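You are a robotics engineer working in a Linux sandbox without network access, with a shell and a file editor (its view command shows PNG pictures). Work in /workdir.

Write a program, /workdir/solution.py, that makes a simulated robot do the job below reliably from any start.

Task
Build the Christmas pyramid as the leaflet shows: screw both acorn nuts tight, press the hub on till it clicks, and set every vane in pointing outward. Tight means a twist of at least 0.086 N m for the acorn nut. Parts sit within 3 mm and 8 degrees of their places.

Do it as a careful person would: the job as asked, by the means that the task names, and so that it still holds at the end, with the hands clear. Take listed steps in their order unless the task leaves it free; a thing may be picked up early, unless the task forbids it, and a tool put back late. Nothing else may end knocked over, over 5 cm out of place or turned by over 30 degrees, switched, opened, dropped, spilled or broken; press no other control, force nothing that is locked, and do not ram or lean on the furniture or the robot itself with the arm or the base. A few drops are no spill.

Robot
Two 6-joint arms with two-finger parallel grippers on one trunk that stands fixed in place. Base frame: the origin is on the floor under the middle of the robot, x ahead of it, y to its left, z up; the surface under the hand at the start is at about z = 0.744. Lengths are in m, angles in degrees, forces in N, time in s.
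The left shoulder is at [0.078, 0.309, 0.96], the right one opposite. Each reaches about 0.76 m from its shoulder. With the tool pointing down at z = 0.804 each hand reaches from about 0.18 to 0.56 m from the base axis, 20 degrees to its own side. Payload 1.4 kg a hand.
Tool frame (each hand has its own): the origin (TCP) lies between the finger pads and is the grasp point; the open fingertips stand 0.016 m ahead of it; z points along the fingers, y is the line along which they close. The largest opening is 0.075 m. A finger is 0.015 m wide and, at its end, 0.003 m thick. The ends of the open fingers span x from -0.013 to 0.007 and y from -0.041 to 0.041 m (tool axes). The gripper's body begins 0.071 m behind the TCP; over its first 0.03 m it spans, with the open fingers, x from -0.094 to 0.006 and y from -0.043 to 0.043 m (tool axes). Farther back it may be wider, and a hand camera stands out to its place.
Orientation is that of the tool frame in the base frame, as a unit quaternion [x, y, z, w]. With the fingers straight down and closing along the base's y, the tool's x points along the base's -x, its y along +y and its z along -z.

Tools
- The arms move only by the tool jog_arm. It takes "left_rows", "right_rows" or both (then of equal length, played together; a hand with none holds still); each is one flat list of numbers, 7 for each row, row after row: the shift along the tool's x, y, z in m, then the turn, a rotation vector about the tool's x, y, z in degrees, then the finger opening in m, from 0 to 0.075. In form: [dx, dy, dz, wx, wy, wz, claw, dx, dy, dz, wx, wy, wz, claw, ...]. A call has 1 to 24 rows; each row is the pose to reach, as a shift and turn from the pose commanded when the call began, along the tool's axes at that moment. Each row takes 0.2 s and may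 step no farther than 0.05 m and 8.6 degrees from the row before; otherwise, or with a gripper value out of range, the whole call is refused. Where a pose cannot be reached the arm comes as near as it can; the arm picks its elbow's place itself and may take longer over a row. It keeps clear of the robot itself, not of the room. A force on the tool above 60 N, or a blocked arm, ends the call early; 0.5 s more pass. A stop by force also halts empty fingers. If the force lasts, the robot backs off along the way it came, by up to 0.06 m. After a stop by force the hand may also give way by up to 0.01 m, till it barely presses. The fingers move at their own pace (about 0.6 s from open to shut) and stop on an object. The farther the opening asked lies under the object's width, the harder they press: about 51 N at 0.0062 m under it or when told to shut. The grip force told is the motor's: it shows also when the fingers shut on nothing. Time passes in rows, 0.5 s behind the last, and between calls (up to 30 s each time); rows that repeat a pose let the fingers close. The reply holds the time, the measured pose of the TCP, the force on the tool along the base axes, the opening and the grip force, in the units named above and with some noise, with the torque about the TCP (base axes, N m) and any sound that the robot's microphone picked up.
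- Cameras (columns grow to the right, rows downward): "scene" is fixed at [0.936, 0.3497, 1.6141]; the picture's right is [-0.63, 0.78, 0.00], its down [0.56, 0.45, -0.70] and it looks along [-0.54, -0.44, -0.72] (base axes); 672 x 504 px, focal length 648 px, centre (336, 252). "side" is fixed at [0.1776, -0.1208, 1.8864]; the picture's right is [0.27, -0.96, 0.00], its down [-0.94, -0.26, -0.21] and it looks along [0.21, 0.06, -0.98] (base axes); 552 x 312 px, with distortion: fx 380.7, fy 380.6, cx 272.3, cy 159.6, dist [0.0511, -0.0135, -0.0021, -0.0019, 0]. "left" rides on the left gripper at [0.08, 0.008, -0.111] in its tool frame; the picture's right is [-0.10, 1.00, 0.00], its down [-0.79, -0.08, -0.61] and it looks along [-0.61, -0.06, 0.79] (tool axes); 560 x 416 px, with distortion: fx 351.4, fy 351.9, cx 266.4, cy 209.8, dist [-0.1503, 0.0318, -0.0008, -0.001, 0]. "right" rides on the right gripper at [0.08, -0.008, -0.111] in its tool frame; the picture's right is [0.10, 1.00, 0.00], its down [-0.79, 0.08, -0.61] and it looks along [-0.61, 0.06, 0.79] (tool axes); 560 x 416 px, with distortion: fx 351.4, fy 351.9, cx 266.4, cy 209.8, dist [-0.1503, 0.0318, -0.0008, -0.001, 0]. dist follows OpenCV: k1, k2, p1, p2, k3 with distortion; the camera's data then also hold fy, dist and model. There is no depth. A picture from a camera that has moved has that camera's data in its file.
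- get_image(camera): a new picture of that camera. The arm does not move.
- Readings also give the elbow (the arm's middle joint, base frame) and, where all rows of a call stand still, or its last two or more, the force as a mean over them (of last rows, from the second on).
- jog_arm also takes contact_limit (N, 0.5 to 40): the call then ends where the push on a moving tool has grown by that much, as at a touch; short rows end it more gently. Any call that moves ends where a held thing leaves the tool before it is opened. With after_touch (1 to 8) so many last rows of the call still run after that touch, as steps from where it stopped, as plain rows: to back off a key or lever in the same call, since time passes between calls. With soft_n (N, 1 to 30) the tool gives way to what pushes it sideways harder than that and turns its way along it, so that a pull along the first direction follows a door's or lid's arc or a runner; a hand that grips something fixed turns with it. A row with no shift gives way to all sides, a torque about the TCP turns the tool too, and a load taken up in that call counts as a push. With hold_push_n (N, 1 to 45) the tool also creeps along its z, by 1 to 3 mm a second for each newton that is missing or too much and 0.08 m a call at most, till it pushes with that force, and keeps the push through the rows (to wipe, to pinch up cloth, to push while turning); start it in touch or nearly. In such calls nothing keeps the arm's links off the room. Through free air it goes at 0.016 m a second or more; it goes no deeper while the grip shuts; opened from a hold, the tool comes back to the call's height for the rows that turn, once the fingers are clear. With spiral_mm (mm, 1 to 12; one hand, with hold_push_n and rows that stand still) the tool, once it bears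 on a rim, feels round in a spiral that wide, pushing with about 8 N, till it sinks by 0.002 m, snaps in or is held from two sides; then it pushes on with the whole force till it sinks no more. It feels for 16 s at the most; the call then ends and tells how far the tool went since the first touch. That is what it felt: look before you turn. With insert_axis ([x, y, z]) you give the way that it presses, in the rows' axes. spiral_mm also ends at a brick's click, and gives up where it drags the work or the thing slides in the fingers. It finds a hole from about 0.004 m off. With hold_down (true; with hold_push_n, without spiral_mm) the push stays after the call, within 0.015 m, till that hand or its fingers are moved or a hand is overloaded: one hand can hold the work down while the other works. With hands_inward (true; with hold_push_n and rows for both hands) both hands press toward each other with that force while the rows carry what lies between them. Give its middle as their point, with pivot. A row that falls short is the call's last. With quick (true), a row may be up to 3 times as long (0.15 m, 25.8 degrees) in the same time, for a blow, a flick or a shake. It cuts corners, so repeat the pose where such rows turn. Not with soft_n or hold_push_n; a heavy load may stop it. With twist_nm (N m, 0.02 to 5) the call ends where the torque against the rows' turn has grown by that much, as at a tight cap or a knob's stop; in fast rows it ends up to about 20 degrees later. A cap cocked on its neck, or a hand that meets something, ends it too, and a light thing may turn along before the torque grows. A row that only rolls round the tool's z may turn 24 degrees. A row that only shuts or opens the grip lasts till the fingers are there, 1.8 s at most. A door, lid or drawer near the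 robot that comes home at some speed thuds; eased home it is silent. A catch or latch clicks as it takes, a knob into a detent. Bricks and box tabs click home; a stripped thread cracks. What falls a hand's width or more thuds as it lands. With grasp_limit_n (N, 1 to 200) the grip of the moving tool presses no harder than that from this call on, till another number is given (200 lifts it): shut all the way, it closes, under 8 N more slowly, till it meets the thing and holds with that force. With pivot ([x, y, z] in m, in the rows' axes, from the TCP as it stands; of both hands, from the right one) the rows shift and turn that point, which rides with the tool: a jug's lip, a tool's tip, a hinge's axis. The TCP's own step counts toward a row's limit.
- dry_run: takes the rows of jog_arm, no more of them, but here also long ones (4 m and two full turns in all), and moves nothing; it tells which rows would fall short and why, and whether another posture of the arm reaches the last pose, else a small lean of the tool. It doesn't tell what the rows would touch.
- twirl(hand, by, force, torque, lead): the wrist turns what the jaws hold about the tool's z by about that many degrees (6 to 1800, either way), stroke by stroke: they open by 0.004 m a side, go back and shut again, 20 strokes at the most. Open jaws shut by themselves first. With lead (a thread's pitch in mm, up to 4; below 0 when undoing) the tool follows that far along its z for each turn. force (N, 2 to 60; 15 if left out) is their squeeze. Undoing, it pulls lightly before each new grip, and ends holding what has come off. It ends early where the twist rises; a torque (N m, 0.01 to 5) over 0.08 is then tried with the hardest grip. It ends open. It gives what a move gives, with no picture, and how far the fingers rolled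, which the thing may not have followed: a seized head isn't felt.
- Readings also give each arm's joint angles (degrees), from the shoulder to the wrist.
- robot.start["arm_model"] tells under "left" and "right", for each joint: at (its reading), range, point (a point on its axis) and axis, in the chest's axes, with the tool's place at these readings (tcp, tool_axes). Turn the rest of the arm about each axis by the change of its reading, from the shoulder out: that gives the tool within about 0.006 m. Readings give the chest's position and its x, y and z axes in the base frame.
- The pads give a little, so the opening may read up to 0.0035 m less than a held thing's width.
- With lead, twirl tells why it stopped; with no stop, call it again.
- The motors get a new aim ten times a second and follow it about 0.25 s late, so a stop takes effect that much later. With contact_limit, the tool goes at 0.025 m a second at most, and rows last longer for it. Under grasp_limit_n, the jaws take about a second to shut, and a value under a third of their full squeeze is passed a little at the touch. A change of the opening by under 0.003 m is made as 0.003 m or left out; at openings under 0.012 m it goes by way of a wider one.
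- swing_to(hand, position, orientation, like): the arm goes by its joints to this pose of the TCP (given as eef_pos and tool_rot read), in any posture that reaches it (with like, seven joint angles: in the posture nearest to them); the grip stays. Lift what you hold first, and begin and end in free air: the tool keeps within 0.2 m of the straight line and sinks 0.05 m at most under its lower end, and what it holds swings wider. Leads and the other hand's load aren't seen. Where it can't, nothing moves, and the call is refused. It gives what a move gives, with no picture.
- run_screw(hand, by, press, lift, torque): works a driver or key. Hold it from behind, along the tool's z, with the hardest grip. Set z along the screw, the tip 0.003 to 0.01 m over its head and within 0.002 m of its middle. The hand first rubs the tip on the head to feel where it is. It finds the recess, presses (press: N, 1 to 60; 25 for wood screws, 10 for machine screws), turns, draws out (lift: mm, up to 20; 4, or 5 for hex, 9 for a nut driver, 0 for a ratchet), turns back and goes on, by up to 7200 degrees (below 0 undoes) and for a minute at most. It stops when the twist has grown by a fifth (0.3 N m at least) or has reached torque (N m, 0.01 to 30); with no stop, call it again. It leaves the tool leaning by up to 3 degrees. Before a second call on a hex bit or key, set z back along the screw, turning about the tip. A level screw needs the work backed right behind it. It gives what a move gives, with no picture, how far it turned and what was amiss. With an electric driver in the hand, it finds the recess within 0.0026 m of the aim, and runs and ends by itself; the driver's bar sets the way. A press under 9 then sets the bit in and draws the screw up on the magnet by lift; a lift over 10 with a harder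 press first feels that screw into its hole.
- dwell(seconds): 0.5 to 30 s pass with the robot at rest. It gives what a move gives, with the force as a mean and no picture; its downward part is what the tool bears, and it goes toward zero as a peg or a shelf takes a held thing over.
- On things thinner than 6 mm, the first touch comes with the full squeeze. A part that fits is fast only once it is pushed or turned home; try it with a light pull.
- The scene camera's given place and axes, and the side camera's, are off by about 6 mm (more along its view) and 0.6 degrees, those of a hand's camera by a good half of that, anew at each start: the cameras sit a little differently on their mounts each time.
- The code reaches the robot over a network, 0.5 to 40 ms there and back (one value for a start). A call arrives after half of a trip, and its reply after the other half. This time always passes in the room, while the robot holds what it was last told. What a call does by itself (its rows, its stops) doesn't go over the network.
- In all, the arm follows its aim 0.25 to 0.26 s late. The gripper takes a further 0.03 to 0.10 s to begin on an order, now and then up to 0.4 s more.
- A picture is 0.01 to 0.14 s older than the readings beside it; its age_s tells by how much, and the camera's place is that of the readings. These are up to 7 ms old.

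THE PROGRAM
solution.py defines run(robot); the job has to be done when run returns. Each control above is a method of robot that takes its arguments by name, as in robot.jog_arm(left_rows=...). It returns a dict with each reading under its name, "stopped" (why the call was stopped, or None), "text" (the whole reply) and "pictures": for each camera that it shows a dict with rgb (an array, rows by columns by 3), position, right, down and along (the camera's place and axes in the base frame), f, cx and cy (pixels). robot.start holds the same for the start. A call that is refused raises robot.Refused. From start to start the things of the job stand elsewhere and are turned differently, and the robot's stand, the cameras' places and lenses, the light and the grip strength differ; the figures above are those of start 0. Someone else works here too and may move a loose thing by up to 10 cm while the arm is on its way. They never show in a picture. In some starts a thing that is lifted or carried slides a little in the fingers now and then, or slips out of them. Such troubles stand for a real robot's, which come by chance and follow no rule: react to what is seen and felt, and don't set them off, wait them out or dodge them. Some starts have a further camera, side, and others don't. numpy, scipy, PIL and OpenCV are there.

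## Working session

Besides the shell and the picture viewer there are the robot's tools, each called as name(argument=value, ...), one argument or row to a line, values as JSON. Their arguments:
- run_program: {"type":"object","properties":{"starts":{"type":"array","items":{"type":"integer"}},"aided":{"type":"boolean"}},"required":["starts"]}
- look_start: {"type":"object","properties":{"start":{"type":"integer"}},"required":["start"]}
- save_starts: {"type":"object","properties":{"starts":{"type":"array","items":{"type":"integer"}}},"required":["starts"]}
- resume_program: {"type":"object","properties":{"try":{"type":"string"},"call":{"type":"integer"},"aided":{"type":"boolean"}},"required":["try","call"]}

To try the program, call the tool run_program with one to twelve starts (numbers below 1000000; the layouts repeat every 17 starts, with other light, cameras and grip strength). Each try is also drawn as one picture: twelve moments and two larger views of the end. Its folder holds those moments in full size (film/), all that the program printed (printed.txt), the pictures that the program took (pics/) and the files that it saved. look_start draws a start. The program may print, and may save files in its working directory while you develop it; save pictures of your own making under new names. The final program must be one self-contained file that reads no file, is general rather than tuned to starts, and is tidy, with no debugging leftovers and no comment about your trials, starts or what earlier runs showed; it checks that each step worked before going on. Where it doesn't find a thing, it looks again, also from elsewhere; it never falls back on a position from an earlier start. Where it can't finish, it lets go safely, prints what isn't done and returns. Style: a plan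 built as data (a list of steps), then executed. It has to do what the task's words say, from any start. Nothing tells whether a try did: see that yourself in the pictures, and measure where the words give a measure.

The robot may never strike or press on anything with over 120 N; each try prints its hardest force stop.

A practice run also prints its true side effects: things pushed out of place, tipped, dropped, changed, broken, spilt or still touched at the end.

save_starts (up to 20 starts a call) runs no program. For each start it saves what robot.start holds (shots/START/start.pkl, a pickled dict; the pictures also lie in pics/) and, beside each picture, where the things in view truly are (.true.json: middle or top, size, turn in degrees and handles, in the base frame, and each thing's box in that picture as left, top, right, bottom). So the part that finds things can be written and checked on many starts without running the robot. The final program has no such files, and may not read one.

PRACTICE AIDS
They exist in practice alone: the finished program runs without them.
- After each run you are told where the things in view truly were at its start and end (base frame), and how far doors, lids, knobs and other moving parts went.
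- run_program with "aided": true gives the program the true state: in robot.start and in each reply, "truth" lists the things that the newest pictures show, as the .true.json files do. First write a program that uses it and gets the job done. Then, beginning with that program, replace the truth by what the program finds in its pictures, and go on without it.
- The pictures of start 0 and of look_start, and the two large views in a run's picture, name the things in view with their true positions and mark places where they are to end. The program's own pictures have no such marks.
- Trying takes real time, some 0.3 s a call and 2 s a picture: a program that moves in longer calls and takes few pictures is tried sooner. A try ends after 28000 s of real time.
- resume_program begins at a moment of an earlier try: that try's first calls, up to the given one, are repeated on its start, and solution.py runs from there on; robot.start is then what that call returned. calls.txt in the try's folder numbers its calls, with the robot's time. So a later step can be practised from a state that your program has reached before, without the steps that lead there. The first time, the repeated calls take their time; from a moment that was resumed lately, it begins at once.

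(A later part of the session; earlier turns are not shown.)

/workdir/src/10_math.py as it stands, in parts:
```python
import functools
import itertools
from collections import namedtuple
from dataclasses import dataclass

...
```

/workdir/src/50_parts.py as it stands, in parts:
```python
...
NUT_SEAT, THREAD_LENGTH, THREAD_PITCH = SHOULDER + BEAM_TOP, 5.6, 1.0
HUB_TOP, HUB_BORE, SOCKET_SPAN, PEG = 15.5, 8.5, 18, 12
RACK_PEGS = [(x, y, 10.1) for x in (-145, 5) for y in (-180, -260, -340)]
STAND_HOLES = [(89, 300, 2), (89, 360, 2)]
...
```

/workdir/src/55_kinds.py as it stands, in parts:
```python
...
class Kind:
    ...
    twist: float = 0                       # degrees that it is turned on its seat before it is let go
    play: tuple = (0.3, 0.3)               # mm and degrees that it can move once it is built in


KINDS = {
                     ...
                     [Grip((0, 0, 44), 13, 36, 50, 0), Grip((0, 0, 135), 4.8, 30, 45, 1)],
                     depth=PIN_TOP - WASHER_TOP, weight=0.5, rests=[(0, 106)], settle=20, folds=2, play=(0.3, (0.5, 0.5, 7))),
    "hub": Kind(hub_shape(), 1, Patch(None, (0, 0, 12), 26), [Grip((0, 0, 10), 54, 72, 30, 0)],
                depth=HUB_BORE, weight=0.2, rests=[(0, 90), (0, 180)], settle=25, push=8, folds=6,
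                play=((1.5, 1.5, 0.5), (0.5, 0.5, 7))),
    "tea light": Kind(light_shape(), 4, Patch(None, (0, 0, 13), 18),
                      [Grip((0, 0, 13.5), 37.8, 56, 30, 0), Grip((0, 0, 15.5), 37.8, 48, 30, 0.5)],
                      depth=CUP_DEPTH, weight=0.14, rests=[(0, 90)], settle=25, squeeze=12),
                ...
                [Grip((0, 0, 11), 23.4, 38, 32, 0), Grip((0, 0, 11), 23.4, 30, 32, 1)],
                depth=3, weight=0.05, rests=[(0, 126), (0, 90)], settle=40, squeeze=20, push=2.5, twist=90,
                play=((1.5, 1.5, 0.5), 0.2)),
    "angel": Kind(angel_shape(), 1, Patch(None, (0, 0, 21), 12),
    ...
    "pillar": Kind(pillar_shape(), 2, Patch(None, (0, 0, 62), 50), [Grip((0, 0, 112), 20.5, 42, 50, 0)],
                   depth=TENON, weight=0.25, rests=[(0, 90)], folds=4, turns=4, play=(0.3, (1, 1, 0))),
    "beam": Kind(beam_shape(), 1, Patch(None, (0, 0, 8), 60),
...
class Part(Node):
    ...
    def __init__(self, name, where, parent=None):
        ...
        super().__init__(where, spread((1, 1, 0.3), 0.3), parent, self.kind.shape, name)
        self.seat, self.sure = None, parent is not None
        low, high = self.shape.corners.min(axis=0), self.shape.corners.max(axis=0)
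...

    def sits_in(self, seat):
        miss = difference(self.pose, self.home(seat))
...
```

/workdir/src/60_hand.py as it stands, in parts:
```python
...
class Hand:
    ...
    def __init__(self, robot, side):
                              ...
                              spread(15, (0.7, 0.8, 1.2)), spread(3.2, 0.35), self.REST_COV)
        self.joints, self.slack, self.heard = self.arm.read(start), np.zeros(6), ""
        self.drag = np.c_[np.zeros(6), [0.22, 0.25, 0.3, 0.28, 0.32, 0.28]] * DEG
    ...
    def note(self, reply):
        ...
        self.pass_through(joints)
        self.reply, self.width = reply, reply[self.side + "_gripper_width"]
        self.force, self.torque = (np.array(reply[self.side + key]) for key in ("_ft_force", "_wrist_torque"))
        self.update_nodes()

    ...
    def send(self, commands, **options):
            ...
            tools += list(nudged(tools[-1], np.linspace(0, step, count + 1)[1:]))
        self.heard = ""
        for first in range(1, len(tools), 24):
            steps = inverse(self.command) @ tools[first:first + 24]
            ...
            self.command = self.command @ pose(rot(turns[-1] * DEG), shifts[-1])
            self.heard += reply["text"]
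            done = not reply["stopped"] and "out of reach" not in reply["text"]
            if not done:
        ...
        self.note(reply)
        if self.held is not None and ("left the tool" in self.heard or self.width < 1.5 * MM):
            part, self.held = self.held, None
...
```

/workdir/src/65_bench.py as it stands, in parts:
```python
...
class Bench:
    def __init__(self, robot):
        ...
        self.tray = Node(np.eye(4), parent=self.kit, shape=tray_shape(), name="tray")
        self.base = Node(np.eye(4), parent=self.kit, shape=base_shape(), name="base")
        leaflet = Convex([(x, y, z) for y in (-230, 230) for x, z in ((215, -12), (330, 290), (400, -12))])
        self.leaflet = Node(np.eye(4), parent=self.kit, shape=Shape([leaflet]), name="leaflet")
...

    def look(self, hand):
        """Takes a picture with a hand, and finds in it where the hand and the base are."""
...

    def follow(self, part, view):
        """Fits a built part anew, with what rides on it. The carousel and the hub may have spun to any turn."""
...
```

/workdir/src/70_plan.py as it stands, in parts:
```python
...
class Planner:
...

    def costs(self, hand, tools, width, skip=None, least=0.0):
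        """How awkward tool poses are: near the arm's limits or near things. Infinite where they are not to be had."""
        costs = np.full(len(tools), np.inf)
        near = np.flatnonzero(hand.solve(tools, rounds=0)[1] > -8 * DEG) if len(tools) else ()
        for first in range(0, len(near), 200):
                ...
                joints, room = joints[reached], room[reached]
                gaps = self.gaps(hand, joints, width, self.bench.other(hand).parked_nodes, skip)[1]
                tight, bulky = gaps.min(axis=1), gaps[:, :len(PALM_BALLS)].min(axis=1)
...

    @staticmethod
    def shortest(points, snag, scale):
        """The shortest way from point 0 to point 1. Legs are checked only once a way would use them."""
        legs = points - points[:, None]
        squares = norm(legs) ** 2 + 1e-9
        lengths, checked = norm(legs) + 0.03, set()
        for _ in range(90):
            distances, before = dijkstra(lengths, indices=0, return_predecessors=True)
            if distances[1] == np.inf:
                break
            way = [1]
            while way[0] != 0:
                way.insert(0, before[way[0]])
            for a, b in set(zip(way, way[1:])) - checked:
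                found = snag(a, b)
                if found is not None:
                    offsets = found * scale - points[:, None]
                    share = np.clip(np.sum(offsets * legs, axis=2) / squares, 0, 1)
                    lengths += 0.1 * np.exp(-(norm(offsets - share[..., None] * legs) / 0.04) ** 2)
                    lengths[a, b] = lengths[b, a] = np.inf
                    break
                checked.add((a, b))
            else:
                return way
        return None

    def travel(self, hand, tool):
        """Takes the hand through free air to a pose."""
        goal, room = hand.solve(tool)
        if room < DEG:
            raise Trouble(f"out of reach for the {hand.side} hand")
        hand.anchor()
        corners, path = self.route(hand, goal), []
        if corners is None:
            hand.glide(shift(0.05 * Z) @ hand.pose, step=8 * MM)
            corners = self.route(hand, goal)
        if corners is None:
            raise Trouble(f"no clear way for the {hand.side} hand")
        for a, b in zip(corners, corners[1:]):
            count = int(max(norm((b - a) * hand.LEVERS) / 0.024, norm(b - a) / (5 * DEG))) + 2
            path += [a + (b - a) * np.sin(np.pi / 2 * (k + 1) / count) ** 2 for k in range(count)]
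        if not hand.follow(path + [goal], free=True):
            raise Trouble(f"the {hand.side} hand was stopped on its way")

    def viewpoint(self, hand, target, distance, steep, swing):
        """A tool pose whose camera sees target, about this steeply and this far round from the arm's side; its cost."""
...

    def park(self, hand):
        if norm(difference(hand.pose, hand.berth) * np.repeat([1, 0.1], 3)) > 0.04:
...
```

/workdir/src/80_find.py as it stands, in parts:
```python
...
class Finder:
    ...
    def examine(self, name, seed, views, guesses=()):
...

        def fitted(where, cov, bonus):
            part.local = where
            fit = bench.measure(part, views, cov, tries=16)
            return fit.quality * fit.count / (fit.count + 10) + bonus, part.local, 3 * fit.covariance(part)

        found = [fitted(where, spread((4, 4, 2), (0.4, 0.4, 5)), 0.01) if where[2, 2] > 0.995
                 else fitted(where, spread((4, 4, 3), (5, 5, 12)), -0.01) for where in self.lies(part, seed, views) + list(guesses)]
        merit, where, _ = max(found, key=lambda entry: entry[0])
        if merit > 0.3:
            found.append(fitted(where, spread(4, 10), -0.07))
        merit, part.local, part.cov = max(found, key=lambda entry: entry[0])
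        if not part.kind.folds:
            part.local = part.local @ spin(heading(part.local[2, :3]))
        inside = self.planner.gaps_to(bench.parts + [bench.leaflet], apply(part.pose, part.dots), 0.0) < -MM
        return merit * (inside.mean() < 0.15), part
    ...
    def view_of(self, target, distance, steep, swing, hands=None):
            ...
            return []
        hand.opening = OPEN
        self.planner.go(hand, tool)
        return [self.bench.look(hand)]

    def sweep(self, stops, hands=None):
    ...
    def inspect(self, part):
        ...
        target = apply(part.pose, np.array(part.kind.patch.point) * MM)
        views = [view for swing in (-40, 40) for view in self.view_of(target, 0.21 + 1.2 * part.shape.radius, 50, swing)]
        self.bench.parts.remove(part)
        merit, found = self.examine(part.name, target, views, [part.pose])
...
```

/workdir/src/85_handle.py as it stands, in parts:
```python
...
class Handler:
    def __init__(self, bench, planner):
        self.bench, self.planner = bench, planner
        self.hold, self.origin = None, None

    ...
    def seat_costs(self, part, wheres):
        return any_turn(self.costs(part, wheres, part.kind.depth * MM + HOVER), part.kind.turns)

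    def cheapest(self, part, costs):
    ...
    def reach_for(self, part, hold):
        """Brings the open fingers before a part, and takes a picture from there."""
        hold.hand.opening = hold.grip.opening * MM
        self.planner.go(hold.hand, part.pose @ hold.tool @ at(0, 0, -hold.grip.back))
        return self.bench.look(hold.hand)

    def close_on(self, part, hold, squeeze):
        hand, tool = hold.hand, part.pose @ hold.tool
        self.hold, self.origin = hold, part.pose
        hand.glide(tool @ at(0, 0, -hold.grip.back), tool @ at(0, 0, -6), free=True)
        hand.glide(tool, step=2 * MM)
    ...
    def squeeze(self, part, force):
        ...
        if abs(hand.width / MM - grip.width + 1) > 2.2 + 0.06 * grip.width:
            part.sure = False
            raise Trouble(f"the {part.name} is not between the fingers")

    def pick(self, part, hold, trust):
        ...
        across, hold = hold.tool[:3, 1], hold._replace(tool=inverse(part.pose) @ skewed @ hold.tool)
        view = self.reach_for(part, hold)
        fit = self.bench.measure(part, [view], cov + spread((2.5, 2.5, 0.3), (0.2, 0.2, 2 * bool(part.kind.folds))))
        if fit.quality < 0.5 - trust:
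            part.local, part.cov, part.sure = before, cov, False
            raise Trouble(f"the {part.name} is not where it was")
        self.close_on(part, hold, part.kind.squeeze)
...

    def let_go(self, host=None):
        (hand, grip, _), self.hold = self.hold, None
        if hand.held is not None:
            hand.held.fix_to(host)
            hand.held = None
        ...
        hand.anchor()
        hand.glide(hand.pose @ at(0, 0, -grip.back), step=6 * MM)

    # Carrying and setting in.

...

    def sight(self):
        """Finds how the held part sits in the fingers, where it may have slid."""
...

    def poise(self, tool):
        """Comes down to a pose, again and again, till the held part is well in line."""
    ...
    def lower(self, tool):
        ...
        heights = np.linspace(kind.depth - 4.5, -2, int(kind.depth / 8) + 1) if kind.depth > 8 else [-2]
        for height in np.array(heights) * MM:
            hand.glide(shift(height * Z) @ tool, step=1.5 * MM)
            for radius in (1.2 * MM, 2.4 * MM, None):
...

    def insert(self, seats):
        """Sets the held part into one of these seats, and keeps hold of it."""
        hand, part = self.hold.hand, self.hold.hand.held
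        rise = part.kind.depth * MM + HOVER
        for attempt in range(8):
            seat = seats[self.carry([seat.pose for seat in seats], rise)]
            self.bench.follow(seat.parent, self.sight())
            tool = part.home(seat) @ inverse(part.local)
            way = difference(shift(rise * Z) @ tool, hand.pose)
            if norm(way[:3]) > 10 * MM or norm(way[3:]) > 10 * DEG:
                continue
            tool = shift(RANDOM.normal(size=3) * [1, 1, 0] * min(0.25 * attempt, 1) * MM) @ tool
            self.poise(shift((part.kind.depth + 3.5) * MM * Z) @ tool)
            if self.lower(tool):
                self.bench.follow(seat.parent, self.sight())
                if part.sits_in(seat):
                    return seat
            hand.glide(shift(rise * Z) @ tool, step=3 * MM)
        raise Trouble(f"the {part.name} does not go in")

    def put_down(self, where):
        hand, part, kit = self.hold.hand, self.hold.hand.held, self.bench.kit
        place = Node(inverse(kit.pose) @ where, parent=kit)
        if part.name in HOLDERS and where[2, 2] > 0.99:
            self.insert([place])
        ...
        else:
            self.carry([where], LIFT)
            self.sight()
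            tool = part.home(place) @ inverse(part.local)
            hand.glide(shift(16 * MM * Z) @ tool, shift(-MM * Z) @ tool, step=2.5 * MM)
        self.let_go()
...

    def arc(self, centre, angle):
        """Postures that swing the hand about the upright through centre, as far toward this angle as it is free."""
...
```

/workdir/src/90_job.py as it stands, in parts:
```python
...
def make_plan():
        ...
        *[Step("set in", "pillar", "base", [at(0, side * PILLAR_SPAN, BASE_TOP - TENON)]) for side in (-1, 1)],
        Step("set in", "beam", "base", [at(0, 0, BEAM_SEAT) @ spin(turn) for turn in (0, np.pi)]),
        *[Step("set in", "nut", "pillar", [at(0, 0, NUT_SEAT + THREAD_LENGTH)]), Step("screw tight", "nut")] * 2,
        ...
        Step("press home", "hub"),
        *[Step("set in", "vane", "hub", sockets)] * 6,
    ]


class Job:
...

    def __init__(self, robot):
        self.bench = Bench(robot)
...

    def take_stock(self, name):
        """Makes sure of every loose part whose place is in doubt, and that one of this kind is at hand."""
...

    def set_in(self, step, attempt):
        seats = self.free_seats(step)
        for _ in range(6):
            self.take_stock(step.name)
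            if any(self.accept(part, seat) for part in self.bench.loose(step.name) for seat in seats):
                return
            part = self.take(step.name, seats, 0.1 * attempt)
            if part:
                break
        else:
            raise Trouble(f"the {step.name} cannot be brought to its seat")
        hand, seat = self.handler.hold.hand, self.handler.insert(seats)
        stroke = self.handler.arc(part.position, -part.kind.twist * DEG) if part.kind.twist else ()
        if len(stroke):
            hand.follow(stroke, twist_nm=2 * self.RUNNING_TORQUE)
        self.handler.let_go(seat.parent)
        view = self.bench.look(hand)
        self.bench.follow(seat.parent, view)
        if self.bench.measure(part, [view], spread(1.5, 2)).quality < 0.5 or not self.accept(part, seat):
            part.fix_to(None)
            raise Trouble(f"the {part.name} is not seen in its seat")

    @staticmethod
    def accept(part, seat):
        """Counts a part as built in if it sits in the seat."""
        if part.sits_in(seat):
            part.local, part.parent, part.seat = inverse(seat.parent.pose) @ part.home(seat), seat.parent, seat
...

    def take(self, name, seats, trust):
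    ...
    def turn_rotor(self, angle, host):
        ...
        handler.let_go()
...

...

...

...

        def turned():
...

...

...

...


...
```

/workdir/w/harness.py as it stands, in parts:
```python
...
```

```bash
cd /workdir && grep -h "heard" runs/031*/log.txt | sed -E "s/.*(heard[^']*).*/\1/" | sort | uniq -c; grep -h '!!' runs/031*/log.txt | sed -E "s/ *!! [0-9]+ //; s/[0-9.]+/N/g" | cut -c1-200 | sort | uniq -c | sort -rn | head; cp -r src bak/src_c6
cd w && cat > e1.py <<'EOF'
from sub import *
# kinds
sub(50,"15.5, 8.5, 18, 12","15.5, 9.8, 18, 12")
sub(50,"RACK_PEGS =","CLICK_TRAVEL = 1.5\nRACK_PEGS =")
sub(55,"    play: tuple = (0.3, 0.3)               # mm and degrees that it can move once it is built in\n",
"    play: tuple = (0.3, 0.3)               # mm and degrees that it can move once it is built in\n    askew: float = 6.5                     # degrees that it may seem to be off, and yet be in its seat\n")
sub(55,"depth=PIN_TOP - WASHER_TOP, weight=0.5, rests=[(0, 106)], settle=20, folds=2, play=(0.3, (0.5, 0.5, 7))),",
"depth=PIN_TOP - WASHER_TOP, weight=0.5, rests=[(0, 106)], settle=20, folds=2,\n                     play=((0.6, 0.6, 0.3), (0.6, 0.6, 7))),")
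sub(55,"play=((1.5, 1.5, 0.5), (0.5, 0.5, 7))","play=((1.5, 1.5, 0.8), (0.7, 0.7, 7))")
sub(55,"[Grip((0, 0, 13.5), 37.8, 56, 30, 0), Grip((0, 0, 15.5), 37.8, 48, 30, 0.5)]","[Grip((0, 0, 14.5), 37.8, 56, 30, 0), Grip((0, 0, 16), 37.8, 48, 30, 0.5)]")
sub(55,"depth=3, weight=0.05, rests=[(0, 126), (0, 90)], settle=40, squeeze=20, push=2.5, twist=90,\n                play=((1.5, 1.5, 0.5), 0.2)),",
"depth=2.6, weight=0.05, rests=[(0, 126), (0, 90), (0, 180)], settle=40, squeeze=20, push=2.5,\n                twist=90, play=((1.5, 1.5, 0.5), 0.2), askew=40),")
sub(55,"turns=4, play=(0.3, (1, 1, 0))","turns=4, play=(0.5, (0.8, 0.8, 0))")
sub(55,"self.seat, self.sure = None, parent is not None","self.seat, self.sure, self.fast = None, parent is not None, False")
block(55,"    def sits_in(",None,'''    def sits_in(self, seat, proud=3.5):
        """Whether the part is at a seat, and stands out of it by less than so many millimetres."""
        miss = difference(self.pose, self.home(seat))
        return norm(miss[:2]) < 6 * MM and -8 < miss[2] / MM < proud and norm(miss[3:]) < self.kind.askew * DEG

    def build_in(self, seat):
        self.local, self.parent = inverse(seat.parent.pose) @ self.home(seat), seat.parent
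        self.seat, self.sure = seat, True

    def come_loose(self):
        self.fix_to(None)
        self.seat, self.sure = None, False
''')
# bench
sub(65,"        self.base = Node(np.eye(4), parent=self.kit, shape=base_shape(), name=\"base\")\n","        self.base = Node(np.eye(4), parent=self.kit, shape=base_shape(), name=\"base\")\n")
block(65,"    def look(self, hand):","    @staticmethod",'''    def jolt(self):
        """The base stands loose on the board, and any touch may have shifted it."""
        self.base.cov = spread((2.5, 2.5, 0), (0, 0, 1.5))

    def look(self, hand):
        """Takes a picture with a hand, and finds in it where the hand and the base are."""
        view = View(self.robot.get_image(camera=hand.side)["pictures"][hand.side], None)
        hand.forget()
        if hand.finger_looks < 3 and hand.held is None:
            self.find_fingers(hand, view)
        view.camera, view.blockers = hand.camera, self.robot_nodes(hand)
        located = self.locate(hand, view)
        self.trunk.local = shift(np.mean([each.state[each.FOOT][:3] for each in self.hands], axis=0))
        view.camera, view.blockers = Node(hand.camera.pose), self.robot_nodes(hand)
        for part in self.parts if located else ():
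            if part.sure and not part.seat and norm(part.middle - view.camera.position) < 0.35:
                part.sure = self.still_there(part, [view], 0.42)
        return view

    def looks(self, hands):
        """A view from each of these hands, all in keeping with the base as the last one finds it."""
        views = []
        for hand in hands:
            views.append(self.look(hand))
            views[-1].camera.fix_to(self.base)
        return views

    def locate(self, hand, view):
        """Fits a hand's camera and the base to what stands fast on the board. Tells whether that worked."""
        marks = [self.tray, self.base] + [p for p in self.parts if p.sure and p.parent in (self.kit, self.base)]
        slope, before, known, fits = hand.camera_slope(), hand.camera.pose, self.base.cov, []
        hand.camera.cov = slope @ hand.cov @ slope.T
        unsure = np.sqrt(np.trace(hand.camera.cov[3:, 3:])) * view.focal[0] > 8
        for slide in (0.3, 10):
            self.base.cov = known + spread((slide, slide, 0), (0, 0, slide / 2))
            fit = Fit([view], marks, [hand.camera, self.base], self.things)
            if unsure or slide > 1:
                fit.search(400, 16)
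            fit.search(60, 5).refine()
            support, count = fit.support(self.base)
            fits.append((fit.evidence / (1 + 0.1 * len(fits)) - 5 * len(fits), fit, fit.state))
            fit.undo()
            if support > 0.55 or count < 60:
                break
        _, fit, state = max(fits, key=lambda entry: entry[0])
        self.base.cov, view.quality = known, fit.quality
        if fit.quality < 0.42 or fit.count < 25:
            return False
        fit.place(state)
        hand.learn(slope, difference(hand.camera.pose, before), fit.covariance(hand.camera))
        self.base.cov = fit.covariance(self.base)
        return True

''')
block(65,"    def follow(self, part, view):",None,'''    def still_there(self, part, views, least):
        """Whether the views leave a part where it is thought to be, as they do if they show little of it."""
        before, cov = part.local, part.cov
        fit = self.measure(part, views, spread(2, 2), tries=16)
        hidden = fit.count < max(20, 0.2 * sum(outline.whole for outline in fit.outlines))
        there = hidden or (fit.quality > least and (part.seat is None or part.sits_in(part.seat)))
        part.local, part.cov = before, cov
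        return there

    def follow(self, part, views):
        """Fits a built part anew, with what stands in it. The carousel and the hub may have spun to any turn."""
        if part not in self.parts:
            return
        riders = [other for other in self.parts if other.parent is part and other.name not in ROTOR]
        span = 0 if part.name not in ROTOR else 360 if riders else 360 / part.kind.folds
        home, part.cov, found = inverse(part.parent.pose) @ part.home(part.seat), spread(*part.kind.play), []
        for angle in sorted(wrapped(np.radians(np.arange(0, max(span, 1), 15)), max(span, 1) * DEG), key=abs):
            part.local = home @ spin(angle)
            fit = Fit(views, [part] + riders, [part], self.things).search(12, 6).refine()
            found.append((fit.evidence - min(abs(angle) / DEG / 5, 12), part.local if fit.evidence > 3 else home))
            supports = [support for support, count in map(fit.support, riders) if count > 20]
            if supports and min(supports) > 0.58:
                break
        _, part.local = max(found, key=lambda entry: entry[0])
''')
# planner
sub(70,"def costs(self, hand, tools, width, skip=None, least=0.0):","def costs(self, hand, tools, width, skip=None, least=0.0, other_arm=None):")
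sub(70,"        costs = np.full(len(tools), np.inf)\n","        costs, other_arm = np.full(len(tools), np.inf), other_arm or self.bench.other(hand).parked_nodes\n")
sub(70,"self.gaps(hand, joints, width, self.bench.other(hand).parked_nodes, skip)[1]","self.gaps(hand, joints, width, other_arm, skip)[1]")
sub(70,"        if not hand.follow(path + [goal], free=True):\n","        if not hand.follow(path + [goal], free=True) and norm((goal - hand.joints) * hand.LEVERS) > 0.02:\n")
block(70,"    def viewpoint(","    def park(",'''    @staticmethod
    def eyes(hand, target, distance):
        """Camera poses round a target, and for each its share of the distance, its steepness and its swing."""
        options = np.array(list(itertools.product((1, 1.25, 1.6), range(15, 91, 10), range(-100, 101, 20))), float)
        pitch, yaw = options[:, 1] * DEG, heading(target - hand.arm.foot) + options[:, 2] * DEG
        along = np.c_[np.cos(pitch) * np.cos(yaw), np.cos(pitch) * np.sin(yaw), -np.sin(pitch)]
        right = np.c_[-np.sin(yaw), np.cos(yaw), 0 * yaw]
        axes = np.stack([right, np.cross(along, right), along], axis=-1)
        return pose(axes @ rot(-8 * DEG * X), target - along * distance * options[:, :1]), options.T

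    def handiest(self, hand, eyes, misses, other_arm=None):
        """The tool pose for the best of these camera poses, and its cost."""
        tools = eyes @ inverse(hand.eye)
        for chosen in np.array_split(np.argsort(misses), 5):
            costs = misses[chosen] + self.costs(hand, tools[chosen], OPEN, None, self.MARGIN - MM, other_arm)
            if costs.min() < np.inf:
                return tools[chosen[np.argmin(costs)]], costs.min()
        return None, np.inf

    def viewpoint(self, hand, target, distance, steep, swing):
        """Where a hand sees the target, about this steeply and this far round from its arm's side."""
        eyes, (shares, steeps, swings) = self.eyes(hand, target, distance)
        return self.handiest(hand, eyes, 4 * (shares - 1) + ((steeps - steep) / 20) ** 2 + ((swings - swing) / 30) ** 2)

    def vantage(self, worker, tools):
        """Where the other hand sees a held part across the worker's own line of sight, clear of these tool poses."""
        helper, part = self.bench.other(worker), worker.held
        target = (part.position + part.middle) / 2 - 10 * MM * Z
        eyes, (shares, steeps, _) = self.eyes(helper, target, 0.24 + 0.5 * part.shape.radius)
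        places = eyes[:, :3, 3]
        probes = apply(part.pose, np.vstack([part.dots[::len(part.dots) // 6 + 1], np.outer((0, -5, -10), Z) * MM]))
        blockers = worker.nodes(worker.joints) + [thing for thing in self.bench.things if thing is not part]
        hidden = np.zeros((len(probes), len(places)), bool)
        for node, (k, probe) in itertools.product(blockers, enumerate(probes)):
            hidden[k] |= node.shape.blocks(*(apply(inverse(node.pose), p) for p in (probe, places)), 0)
        along = unit(target - places) @ unit(target - worker.camera.position)
        misses = 3 * (shares - 1) + ((steeps - 28) / 20) ** 2 + 6 * along ** 4 + 6 * hidden.mean(axis=0)
        other_arm = [node for joints in (worker.joints, *worker.solve(tools)[0]) for node in worker.nodes(joints)]
        return self.handiest(helper, eyes, misses, other_arm)[0]

''')
# finder
block(80,"        def fitted(","        if not part.kind.folds:",'''        def fitted(where, cov, bonus):
            part.local = where
            fit = bench.measure(part, views, cov, tries=16)
            merit = fit.quality * fit.count / (fit.count + 10) + bonus
            return fit.evidence + bonus * fit.count, merit, part.local, 3 * fit.covariance(part)

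        found = [fitted(at(0, 0, 0.7) @ where, spread((4, 4, 0.4), (0.4, 0.4, 5)), 0.01) if where[2, 2] > 0.995
                 else fitted(where, spread((4, 4, 2), (5, 5, 12)), -0.01) for where in self.lies(part, seed, views)]
        found += [fitted(where, spread(3, 3), -0.04) for where in guesses]
        _, merit, where, _ = max(found, key=lambda entry: entry[0])
        if merit > 0.3:
            found.append(fitted(where, spread(4, 10), -0.07))
        _, merit, part.local, part.cov = max(found, key=lambda entry: entry[0])
''')
sub(80,"        hand.opening = OPEN\n        self.planner.go(hand, tool)\n        return [self.bench.look(hand)]","        hand.opening = OPEN\n        with contextlib.suppress(Trouble):\n            self.planner.go(hand, tool)\n        return [self.bench.look(hand)]")
sub(10,"import functools","import contextlib\nimport functools")
sub(10,"from collections import namedtuple","from collections import Counter, namedtuple")
sub(80,"        views = [view for swing in (-40, 40) for view in self.view_of(target, 0.21 + 1.2 * part.shape.radius, 50, swing)]\n",
"        views = [view for how in ((45, -40), (62, 40))\n                 for view in self.view_of(target, 0.21 + 1.2 * part.shape.radius, *how)]\n")
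# handler
sub(85,"self.hold, self.origin = None, None","self.hold, self.origin, self.watchers = None, None, []")
sub(85,"        return any_turn(self.costs(part, wheres, part.kind.depth * MM + HOVER), part.kind.turns)\n",
'''        """Costs of setting the part in, which are higher where the hand's camera does not see its foot."""
        feet = inverse(holds_on(part.kind)[0] @ self.bench.hands[0].eye)[..., :3, 3]
        costs = self.costs(part, wheres, part.kind.depth * MM + HOVER) + (angle_between(feet, Z) > 28 * DEG)
        return any_turn(costs, part.kind.turns)
''')
sub(85,"        self.hold, self.origin = hold, part.pose\n","        self.hold, self.origin, self.watchers = hold, part.pose, [hand]\n")
sub(85,"""        if fit.quality < 0.5 - trust:
            part.local, part.cov, part.sure = before, cov, False
""","""        if fit.count < 15:
            part.local = before
        elif fit.quality < 0.5 - trust:
            part.local, part.cov, part.sure = before, cov, False
""")
block(85,"    def sight(self):","    def poise(",'''    def watch(self, tool):
        """Has the other hand look on from the side, for a hand's own camera is a poor judge of distance."""
        hand, grip, _ = self.hold
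        helper, self.watchers = self.bench.other(hand), [hand]
        vantage = self.planner.vantage(hand, np.array([tool, tool @ at(0, 0, -grip.back)]))
        if vantage is not None:
            helper.opening, self.watchers = OPEN, [helper, hand]
            with contextlib.suppress(Trouble):
                self.planner.travel(helper, vantage)

    def sight(self, host):
        """Finds where the host is, and how the held part sits in the fingers, where it may have slid."""
        part, views, found = self.hold.hand.held, self.bench.looks(self.watchers), []
        before, carried = part.local, lever(part.local[:3, 3] - PAD)
        for cov, tries in ((spread((1.5, 0.5, 1.5), (1.5, 3, 1)), 40), (spread((5, 0.8, 5), (3, 14, 4)), 200)):
            part.local = before
            fit = self.bench.measure(part, views, carried @ cov @ carried.T, tries)
            found.append((fit.evidence - 0.03 * len(found) * fit.count, part.local))
        _, part.local = max(found + [(0, before)], key=lambda entry: entry[0])
        self.bench.follow(host, views)

''')
sub(85,"        for height in np.array(heights) * MM:\n","        self.bench.jolt()\n        for height in np.array(heights) * MM:\n")
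block(85,"    def insert(self, seats):","    def put_down(",'''    def insert(self, seats):
        """Sets the held part into one of these seats, and keeps hold of it."""
        hand, part = self.hold.hand, self.hold.hand.held
        rise, seat = part.kind.depth * MM + HOVER, None
        for attempt in range(8):
            if seat is None:
                seat = seats[self.carry([seat.pose for seat in seats], rise)]
                self.watch(part.home(seat) @ inverse(part.local))
            self.sight(seat.parent)
            tool = part.home(seat) @ inverse(part.local)
            way = difference(shift(rise * Z) @ tool, hand.pose)
            if norm(way[:3]) > 12 * MM or norm(way[3:]) > 10 * DEG:
                seat = None
                continue
            tool = shift(RANDOM.normal(size=3) * [1, 1, 0] * min(0.2 * attempt, 1) * MM) @ tool
            self.poise(shift((part.kind.depth + 4.5) * MM * Z) @ tool)
            if self.lower(tool):
                self.sight(seat.parent)
                if part.sits_in(seat, min(part.kind.depth / 2, 4)):
                    return seat
            hand.glide(shift(rise * Z) @ tool, step=3 * MM)
        raise Trouble(f"the {part.name} does not go in")

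''')
sub(85,"            self.carry([where], LIFT)\n            self.sight()\n","            self.carry([where], LIFT)\n            self.watchers = [hand]\n            self.sight(kit)\n")
sub(85,"    def arc(self, centre, angle):",'''    def give_back(self):
        """Frees the fingers. What they hold goes back where it came from: by sight, or else the way it came."""
        if self.hold and self.hold.hand.held:
            with contextlib.suppress(Trouble):
                self.put_down(self.origin)
        if self.hold and self.hold.hand.held:
            tool = self.origin @ self.hold.tool
            self.planner.go(self.hold.hand, shift(LIFT * Z) @ tool)
            self.hold.hand.glide(shift(2 * MM * Z) @ tool, step=2.5 * MM)
        if self.hold:
            self.let_go()

    def arc(self, centre, angle):''')
EOF
python e1.py
```

```text
      1 heard: snap
      2 heard: thud
      5 jog_arm ['stopped in row N (left hand): the torque grew by the amount asked; the commanded pose is now the measured one']
      2 jog_arm ['stopped in row N (right hand): the torque grew by the amount asked; the commanded pose is now the measured one']
      2 jog_arm ['heard: thud']
      1 jog_arm ['stopped in row N (right hand): the held thing left the tool; the commanded pose is now the measured one']
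      1 jog_arm ['heard: snap']
      1 jog_arm ["left hand out of reach, approached as far as the arm can: row N (row N: the arm would meet the robot's body; short by N m and N degrees)"]
```

```bash
cd /workdir/w && cat > e2.py <<'EOF'
from sub import *
sub(60,'self.joints, self.slack, self.heard = self.arm.read(start), np.zeros(6), ""','self.joints, self.slack, self.clicked = self.arm.read(start), np.zeros(6), False')
sub(60,'        self.heard = ""\n','')
sub(60,'            self.heard += reply["text"]\n','')
sub(60,'"left the tool" in self.heard','"left the tool" in reply["text"]')
sub(60,'''        self.reply, self.width = reply, reply[self.side + "_gripper_width"]
''','''        self.reply, self.width = reply, reply[self.side + "_gripper_width"]
        self.clicked |= re.search("heard.*(snap|click)", reply.get("text", "")) is not None
''')
sub(10,"import itertools\n","import itertools\nimport re\n")
sub(65,'''        view = View(self.robot.get_image(camera=hand.side)["pictures"][hand.side], None)
''','''        reply = self.robot.get_image(camera=hand.side)
        view = View(reply["pictures"][hand.side], None)
        hand.note(reply)
''')
block(85,"    def arc(self, centre, angle):",None,'''    def wind(self, angle, torque):
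        """Turns the held part on its seat, as far toward this angle as the hand is free."""
        hand, grip, _ = self.hold
        self.watchers = [hand]
        self.planner.park(self.bench.other(hand))
        tools = swung(hand.pose, hand.held.position, np.linspace(0, angle, int(abs(angle) / (5 * DEG)) + 2)[1:])
        free = np.maximum.accumulate(self.planner.costs(hand, tools, grip.opening * MM, least=-2.5 * MM)) < np.inf
        if free.any():
            hand.follow(hand.solve(tools[free])[0], twist_nm=torque)
''')
sub(90,'        Step("set in", "beam"','        Step("check", "pyramid"),\n        Step("set in", "beam"')
sub(90,'sockets)] * 6,\n','sockets)] * 6,\n        Step("check", "pyramid"),\n')
block(90,"    def __init__(self, robot):","    def take_stock(",'''    def __init__(self, robot, plan):
        self.plan, self.results = plan, {}
        self.bench = Bench(robot)
        self.planner = Planner(self.bench)
        self.finder = Finder(self.bench, self.planner)
        self.handler = Handler(self.bench, self.planner)

    def undone(self):
        """The numbers of the steps that are not done, or whose parts have come loose since."""
        return [number for number in range(len(self.plan))
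                if number not in self.results or not all(part.seat for part in self.results[number])]

    def carry_out(self):
        """Works through the plan. Each action gives the parts that it has seen to, or raises Trouble."""
        actions = {"set in": self.set_in, "screw tight": self.screw_tight, "press home": self.press_home,
                   "check": self.check}
        attempts = Counter()
        while self.undone() and attempts[self.undone()[0]] < self.ATTEMPTS:
            number = self.undone()[0]
            step = self.plan[number]
            try:
                self.handler.give_back()
                self.results[number] = actions[step.action](step, attempts[number])
            except Trouble as trouble:
                print(f"{step.action} {step.name}: {trouble}")
            attempts[number] += 1

    def withdraw(self):
        """Lets go of everything and takes the hands clear."""
        with contextlib.suppress(Trouble):
            self.handler.give_back()
        for hand in sorted(self.bench.hands, key=lambda each: -norm(each.pose[:3, 3] - self.bench.base.position)):
            try:
                self.planner.park(hand)
            except Trouble:
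                hand.glide(shift(0.05 * Z) @ hand.pose)

    def check(self, step, attempt):
        """Looks the pyramid over from both sides, for parts that have been knocked out of their seats."""
        bench, views = self.bench, []
        parts = [part for part in bench.parts if part.seat and part.name in ("spruce", "angel", "tea light", "vane")]
        middle = np.mean([part.middle for part in parts], axis=0)
        for hand in bench.hands:
            views += self.finder.view_of(middle, 0.36, 35, 0, [hand])
        for name in ROTOR:
            for host in bench.built(name):
                bench.follow(host, views)
        for part in parts:
            if not bench.still_there(part, views, 0.42):
                part.come_loose()
                raise Trouble(f"a {part.name} is not seen in its seat")
        return parts

''')
block(90,"    def set_in(self","    def take(self",'''    def set_in(self, step, attempt):
        bench, handler, seats = self.bench, self.handler, self.free_seats(step)
        for _ in range(6):
            self.take_stock(step.name)
            for part, seat in itertools.product(bench.loose(step.name), seats):
                if part.sits_in(seat):
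                    part.build_in(seat)
                    return [part]
            part = self.take(step.name, seats, 0.1 * attempt)
            if part:
                break
        else:
            raise Trouble(f"the {step.name} cannot be brought to its seat")
        seat = handler.insert(seats)
        if part.kind.twist:
            handler.wind(-part.kind.twist * DEG, 2 * self.RUNNING_TORQUE)
        handler.let_go()
        part.build_in(seat)
        views = bench.looks(handler.watchers)
        bench.follow(seat.parent, views)
        if not bench.still_there(part, views, 0.48):
            part.come_loose()
            raise Trouble(f"the {part.name} is not seen in its seat")
        return [part]

''')
sub(85,"    def let_go(self, host=None):","    def let_go(self):")
sub(85,"hand.held.fix_to(host)","hand.held.fix_to(None)")
sub(85,"        hand.glide(hand.pose @ at(0, 0, -grip.back), step=6 * MM)\n","        hand.glide(hand.pose @ at(0, 0, -grip.back), step=6 * MM)\n        self.bench.jolt()\n")
sub(85,"        return self.bench.look(hold.hand)\n","        return [self.bench.look(hold.hand)]\n")
sub(85,"and takes a picture from there.","and gives the view from there, as a list.")
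sub(85,"        view = self.reach_for(part, hold)\n        fit = self.bench.measure(part, [view],","        views = self.reach_for(part, hold)\n        fit = self.bench.measure(part, views,")
sub(90,"self.bench.follow(host, self.bench.look(hold.hand))","self.bench.follow(host, [self.bench.look(hold.hand)])")
block(90,"    def screw_tight(self","    def twist(self",'''    def screw_tight(self, step, attempt):
        bench, handler = self.bench, self.handler
        nut = min(bench.built(step.name), key=lambda part: part.fast)
        hold, span = self.turning_hold(nut)
        hand, torque = hold.hand, self.RUNNING_TORQUE

        def postures(start, end, step):
            angles = np.linspace(start, end, int(abs(end - start) / (step * DEG)) + 2)[1:]
            return hand.solve(nut.pose @ spin(-angles) @ hold.tool)[0]

        def turned():
            return wrapped(-heading((inverse(nut.pose) @ hand.pose @ inverse(hold.tool))[:3, 0]) - span / 2) + span / 2

        bench.follow(nut, handler.reach_for(nut, hold))
        handler.close_on(nut, hold, 14)
        for stroke in range(int(10 * 2 * np.pi / span)):
            ran_free = hand.follow(postures(0, span, 8), twist_nm=torque)
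            hand.jaws(hold.grip.width * MM + 12 * MM)
            hand.anchor()
            nut.local[2, 3] = max(nut.local[2, 3] - THREAD_PITCH * MM * turned() / (2 * np.pi), NUT_SEAT * MM)
            nut.seat.local = shift(nut.local[2, 3] * Z)
            hand.follow(postures(turned(), 0, 8))
            if stroke % 3 == 0 or not ran_free:
                bench.jolt()
                bench.follow(nut, [bench.look(hand)])
            hand.glide(nut.pose @ hold.tool)
            handler.squeeze(nut, 280 * torque if ran_free else 35)
            if not ran_free:
                if self.twist(hand, postures(0, min(span, 50 * DEG), 2)):
                    handler.let_go()
                    nut.fast = True
                    return [nut]
                torque = min(torque + 0.015, 0.1)
        raise Trouble("the nut does not get tight")

''')
sub(85,"""            part.sure = False
            raise Trouble(f"the {part.name} is not between the fingers")""","""            if part.seat is None or part.kind.twist:
                part.come_loose()
            raise Trouble(f"the {part.name} is not between the fingers")""")
block(90,"    def press_home(self","        turns = holds_on(hub.kind)",'''    def press_home(self, step, attempt):
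        hub = self.bench.built(step.name)[0]
        if not any(hand.clicked for hand in self.bench.hands):
            self.press_on(hub)
        hub.local, hub.seat.local = (at(0, 0, -CLICK_TRAVEL) @ local for local in (hub.local, hub.seat.local))
        return [hub]

    def press_on(self, hub):
        """Presses on the middle of the hub with the fingertips, harder and harder, till it is heard to catch."""
        bench, options = self.bench, []
''')
sub(90,"        bench.follow(hub, bench.look(hand))\n        tool =","        bench.follow(hub, [bench.look(hand)])\n        tool =")
block(90,'        heard = ""\n',None,'''        for force in (8, 14, 20, 25, 30, 35, 40, 44, 48):
            hand.press(-force * Z, np.cross(turns[k] @ (tips[k] - PAD), -force * Z), rows=1)
            if hand.clicked or norm(hand.pose[:3, 3] - tool[:3, 3]) > 14 * MM:
                break
        for force in (8, 0):
            hand.press(-force * Z, rows=1)
        hand.glide(shift(LIFT * Z) @ hand.pose)
        bench.jolt()
        views = [bench.look(hand)]
        bench.follow(hub, views)
        if not hand.clicked:
            if not bench.still_there(hub, views, 0.42):
                hub.come_loose()
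            raise Trouble("the hub was not heard to click")


def run(robot):
    job = Job(robot, make_plan())
    try:
        job.finder.survey()
        job.carry_out()
    except (Trouble, robot.Refused) as trouble:
        print(f"Stopped: {trouble}.")
    job.withdraw()
    undone = [f"{job.plan[number].action} {job.plan[number].name}" for number in job.undone()]
    print("Not done: " + ", ".join(undone) if undone else "The pyramid is built.")
''')
# dev tools
D='/workdir/w/dbg.py'
sub(D,"b=hand.pose; b0=s.base.pose; v=L(s,hand);","b=hand.pose; q0=hand.joints; b0=s.base.pose; su=[p for p in s.parts if p.sure]; v=L(s,hand);")
sub(D,"'LOOK?' if v.quality<.5 else '')","'LOOK?' if v.quality<.5 else '',*['DOUBT '+p.name for p in su if not p.sure],*(['creep',np.round((hand.joints-q0)/DEG,2)] if abs(hand.joints-q0).max()>.1*DEG else []))")
sub(D,"if who!='fitted': print(","if who!='fitted' and not(who=='still_there' and part.seat is None and(f.quality>.5 or f.count<20)): print(")
sub(D,"np.round(tw(difference(part.local,b)),1)); snap(s,views[-1])","np.round(tw(difference(part.local,b)),1),*(['%.2f/%d'%(o.support().mean(),len(o.points)) for o in f.outlines] if len(views)>1 else []))\n        if who=='pick': snap(s,views[-1])")
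block(D,"    def follow(s,part,view):","    Bench.follow=","""    def follow(s,part,views):
        b=part.local; r=F(s,part,views)
        if part in s.parts: print('  follow',part.name,np.round(tw(difference(part.local,b)),1),np.round(part.local[:3,3]/MM,1))
        for v in views: snap(s,v)
        return r
""")
block(D,"    def si(r,p,seat):","        d=tw(","    def si(r,p,seat,*a):\n")
sub(D,"if norm(d[:3])<25: print(","if norm(d[:3])<25 and(not r or a): print(")
block(D,"        pickle.dump((J.bench",None,'''        pickle.dump((J.bench,J.results),open(f'ck_{n}.pkl','wb'))
    for n in('set_in','screw_tight','press_home','check'): wrap(Job,n,step)
    wrap(Handler,'watch',after=lambda r,s,t:print('  watch',s.bench.robot.n,len(s.watchers),'angle %.0f dist %.0f'%(angle_between(*[s.hold.hand.held.position-h.camera.position for h in s.bench.hands])/DEG,norm(s.hold.hand.held.position-s.watchers[0].camera.position)/MM)))
def full(robot,limit=99):
    hooks(); mp=sol.make_plan; sol.make_plan=lambda:mp()[:limit]
    try: sol.run(Rob(robot))
    except Exception: traceback.print_exc(file=sys.stdout)
    print('END wall %.0f cpu %.0f'%(time.time()-T0,time.process_time()))
def resume(robot,f,limit=99):
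    hooks(); b,k=restore(robot,f); J=mkjob(b); J.results=k; J.plan=J.plan[:len(k)+limit]
    try:
        for h in b.hands: h.note(robot.start)
        J.carry_out(); print('undone',J.undone())
    except Exception: traceback.print_exc(file=sys.stdout)
    print('END wall %.0f cpu %.0f'%(time.time()-T0,time.process_time())); return J
''')
H='/workdir/w/harness.py'
sub(H,"J.handler=Handler(b,J.planner); return J","J.handler=Handler(b,J.planner); J.plan=make_plan(); J.results={}; return J")
sub(H,"        h.update_nodes(); h.berth","        h.clicked=getattr(h,'clicked',False); h.update_nodes(); h.berth")
sub(H,"q=Part(p.name,p.local,p.cov)","q=Part(p.name,p.local)")
M='/workdir/w/mock.py'
sub(M,"text='t: snap'","text='heard: snap' if s.pressing and s.b.built('hub') else ''")
sub(M,"Bench.look=lambda s,h:s.robot.get_image(camera=h.side)","Bench.look=lambda s,h:s.robot.get_image(camera=h.side) and types.SimpleNamespace(camera=Node(np.eye(4)))\nBench.still_there=lambda *a:True\nW0=Handler.watch\ndef wa(s,t):\n    W0(s,t); p=s.hold.hand.held.position; out.append('[%.0f %.0f]'%(angle_between(*[p-h.camera.position for h in s.bench.hands])/DEG,norm(p-s.watchers[0].camera.position)*100) if len(s.watchers)>1 else '[NONE]')\nHandler.watch=wa")
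sub(M,"quality=.8,count=100","quality=.8,count=100,evidence=45")
sub(M,"def si(p,seat):","def si(p,seat,*a):")
sub(M,"    plan=[st for st in make_plan() if not b.missing(st.name)]\n    und=J.carry_out(plan);","    J.plan=[st for st in make_plan() if st.name not in KINDS or not b.missing(st.name)]\n    J.carry_out(); J.withdraw(); und=J.undone();")
EOF
python e2.py; export OMP_NUM_THREADS=1 OPENBLAS_NUM_THREADS=1; ls found*.pkl | tr '\n' ' '; grep -i -m3 image ../runs/031_start34/calls.txt; (python mock.py 1 2>&1 | tail -20 & python mock.py 4 2>&1 | tail -20; wait)
```

```text
found0.pkl found1.pkl found10.pkl found11.pkl found12.pkl found2.pkl found3.pkl found4.pkl found6.pkl found7.pkl found8.pkl found9.pkl 3 6.2 s get_image
5 9.5 s get_image
10 20.8 s get_image
  !! 553 jog_arm ['heard: snap']
  !! 554 jog_arm ['heard: snap']
  !! 555 jog_arm ['heard: snap']
  !! 574 jog_arm ['heard: snap']
  !! 598 jog_arm ['heard: snap']
  !! 631 jog_arm ['heard: snap']
  !! 664 jog_arm ['heard: snap']
  !! 696 jog_arm ['heard: snap']
  !! 729 jog_arm ['heard: snap']
4 ok cpu 26 t 1429 calls 743 car:L58/2.5 [105 30] spr:L46/2.6 [74 32] TURN-spr:R46/1.4 ang:L50/2.6 [99 32] tea:R-7/1.6 [53 31] tea:R21/1.7 [54 31] tea:L28/2.4 [114 31] tea:L-14/1.4 [82 31] pil:L50/2.9 [90 29] pil:L28/2.0 [72 28] bea:R-21/1.4 [70 28] nut:R14/1.3 [84 31] span150-nut:R35/5.7 nut:L28/1.7 [89 31] span135-nut:R42/6.6 hub:R21/1.2 [110 32] van:R28/3.9 [79 33] van:R28/3.8 [94 27] TURN-hub:R35/0.7 van:R28/3.3 [79 33] TURN-van:R35/1.2 van:R28/2.9 [79 33] TURN-van:R28/1.0 van:R28/2.9 [79 33] TURN-van:R28/1.0 van:R28/2.9 [79 33]
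  !! 587 jog_arm ['heard: snap']
  !! 588 jog_arm ['heard: snap']
  !! 589 jog_arm ['heard: snap']
  !! 607 jog_arm ['heard: snap']
  !! 629 jog_arm ['heard: snap']
  !! 653 jog_arm ['heard: snap']
  !! 677 jog_arm ['heard: snap']
  !! 714 jog_arm ['heard: snap']
  !! 749 jog_arm ['heard: snap']
1 ok cpu 33 t 1514 calls 764 car:L-28/1.4 [62 37] spr:L84/1.3 STOP-spr:L84/7.8 TURN-car:L58/1.2 spr:L-54/4.2 [81 26] ang:R46/3.3 [110 32] tea:R0/1.0 [53 31] tea:R21/1.6 [113 40] tea:L-28/1.9 [77 31] tea:L0/1.4 [60 31] pil:L35/2.3 [87 29] pil:L14/0.8 [73 36] bea:R-14/1.2 [64 28] nut:L-28/1.7 [77 31] span135-nut:R35/6.1 nut:L35/1.8 [90 31] span195-nut:R7/4.5 hub:R14/1.2 [112 32] van:R-7/3.1 [91 35] van:R21/2.6 [74 33] van:R21/3.8 [87 34] van:R28/3.4 [51 32] TURN-van:L46/1.3 van:R21/2.7 [68 33] TURN-van:R35/2.4 van:R-7/3.1 [91 35]
```

```bash
cd /workdir/w && export OMP_NUM_THREADS=1 OPENBLAS_NUM_THREADS=1; cat > t30.py <<'EOF'
from t23 import *
for f in sys.argv[2:]:
    b,k=restore(None,f); J=mkjob(b); print(f,b.kit.position,heading(b.kit.pose[:3,0])/DEG)
    for p in b.loose(sys.argv[1].replace('_',' ')):
        c=J.handler.costs(p,[p.pose]).min(axis=(1,2,3,4)); print(p.position*1000,apply(inverse(b.kit.pose),p.position)/MM,b.kit.pose[:3,:3].T@p.axis,c)
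        if c.min()>4:
            for h in b.hands: why(J,h,p,p.pose,top=4)
EOF
python t30.py nut 031_start36/ck_388.pkl 031_start40/ck_507.pkl; cd ..; w/ls.sh 031 36 380 395 | head -20;  w/ls.sh 031 40 500 512 | head
echo "import sys; sys.path.insert(0,'/workdir/w')
import dbg
def run(robot): dbg.full(robot,2)" > solution.py
```

```text
031_start36/ck_388.pkl [0.46 0.05 0.75] 0.9131754943358714
[399.09 457.8  755.68] [-56.51 407.46   4.38] [ 0.7  0.4 -0.6] [inf inf]
   left (0, 0, 11) 150 132 room [62.88 58.01 57.29] gap -3.4 (0, 27) [-36.  42. 105.  25.  69.  16.]
   left (0, 0, 11) 150 124 room [49.21 44.79 43.4 ] gap -3.6 (0, 24) [-37.  49.  93.  39.  68.  12.]
   left (0, 0, 11) 150 116 room [35.47 31.48 29.29] gap -4.0 (0, 24) [-37.  56.  81.  53.  67.   8.]
   left (0, 0, 11) 150 140 room [59.69 60.66 58.75] gap -4.1 (0, 27) [-36.  36. 115.  12.  72.  19.]
031_start40/ck_507.pkl [ 0.53 -0.02  0.75] -6.6661094808286405
[681.26 382.55 742.91] [102.14 415.77 -10.96] [-0.  0.  1.] [inf inf]
   left (0, 0, 11) 75 42 room [19.25 17.34 28.39] gap -0.2 (0, 103) [ -2.  74.  41.  32. 120.  42.]
   left (0, 0, 11) 75 46 room [28.11 27.01 36.11] gap -1.7 (0, 23) [ -1.  71.  50.  23. 123.  41.]
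   left (0, 0, 11) 345 50 room [28.88 28.1  36.18] gap -2.1 (0, 90) [-16.  72.  51.  22.  50. -41.]
   left (0, 0, 11) 75 46 room [28.11 27.01 36.11] gap -2.3 (0, 103) [ -1.  71.  50.  23. 123.  41.]
== set in nut attempt 0 call 388 t 863 wall 1258 cpu 59
 choose take nut L pose 0 grip 0 yaw 0 lean -164 cost inf
 choose take nut L pose 0 grip 0 yaw 0 lean -164 cost inf
set in nut: the nut cannot be taken where it lies
== set in nut attempt 1 call 388 t 863 wall 1262 cpu 63
 choose take nut L pose 0 grip 0 yaw 0 lean -164 cost inf
 choose take nut L pose 0 grip 0 yaw 0 lean -164 cost inf
set in nut: the nut cannot be taken where it lies
== set in nut attempt 2 call 388 t 863 wall 1266 cpu 67
 choose take nut L pose 0 grip 0 yaw 0 lean -164 cost inf
 choose take nut L pose 0 grip 0 yaw 0 lean -164 cost inf
set in nut: the nut cannot be taken where it lies
== set in nut attempt 3 call 388 t 863 wall 1270 cpu 71
 choose take nut L pose 0 grip 0 yaw 0 lean -164 cost inf
 choose take nut L pose 0 grip 0 yaw 0 lean -164 cost inf
set in nut: the nut cannot be taken where it lies
== set in nut attempt 4 call 388 t 863 wall 1274 cpu 75
 choose take nut L pose 0 grip 0 yaw 0 lean -164 cost inf
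 choose take nut L pose 0 grip 0 yaw 0 lean -164 cost inf
set in nut: the nut cannot be taken where it lies
== set in nut attempt 0 call 507 t 1045 wall 1595 cpu 70
 choose take nut L pose 0 grip 0 yaw 0 lean -164 cost inf
 choose take nut L pose 0 grip 0 yaw 0 lean -164 cost inf
set in nut: the nut cannot be taken where it lies
== set in nut attempt 1 call 507 t 1045 wall 1597 cpu 72
 choose take nut L pose 0 grip 0 yaw 0 lean -164 cost inf
 choose take nut L pose 0 grip 0 yaw 0 lean -164 cost inf
set in nut: the nut cannot be taken where it lies
== set in nut attempt 2 call 507 t 1045 wall 1598 cpu 73
 choose take nut L pose 0 grip 0 yaw 0 lean -164 cost inf
```

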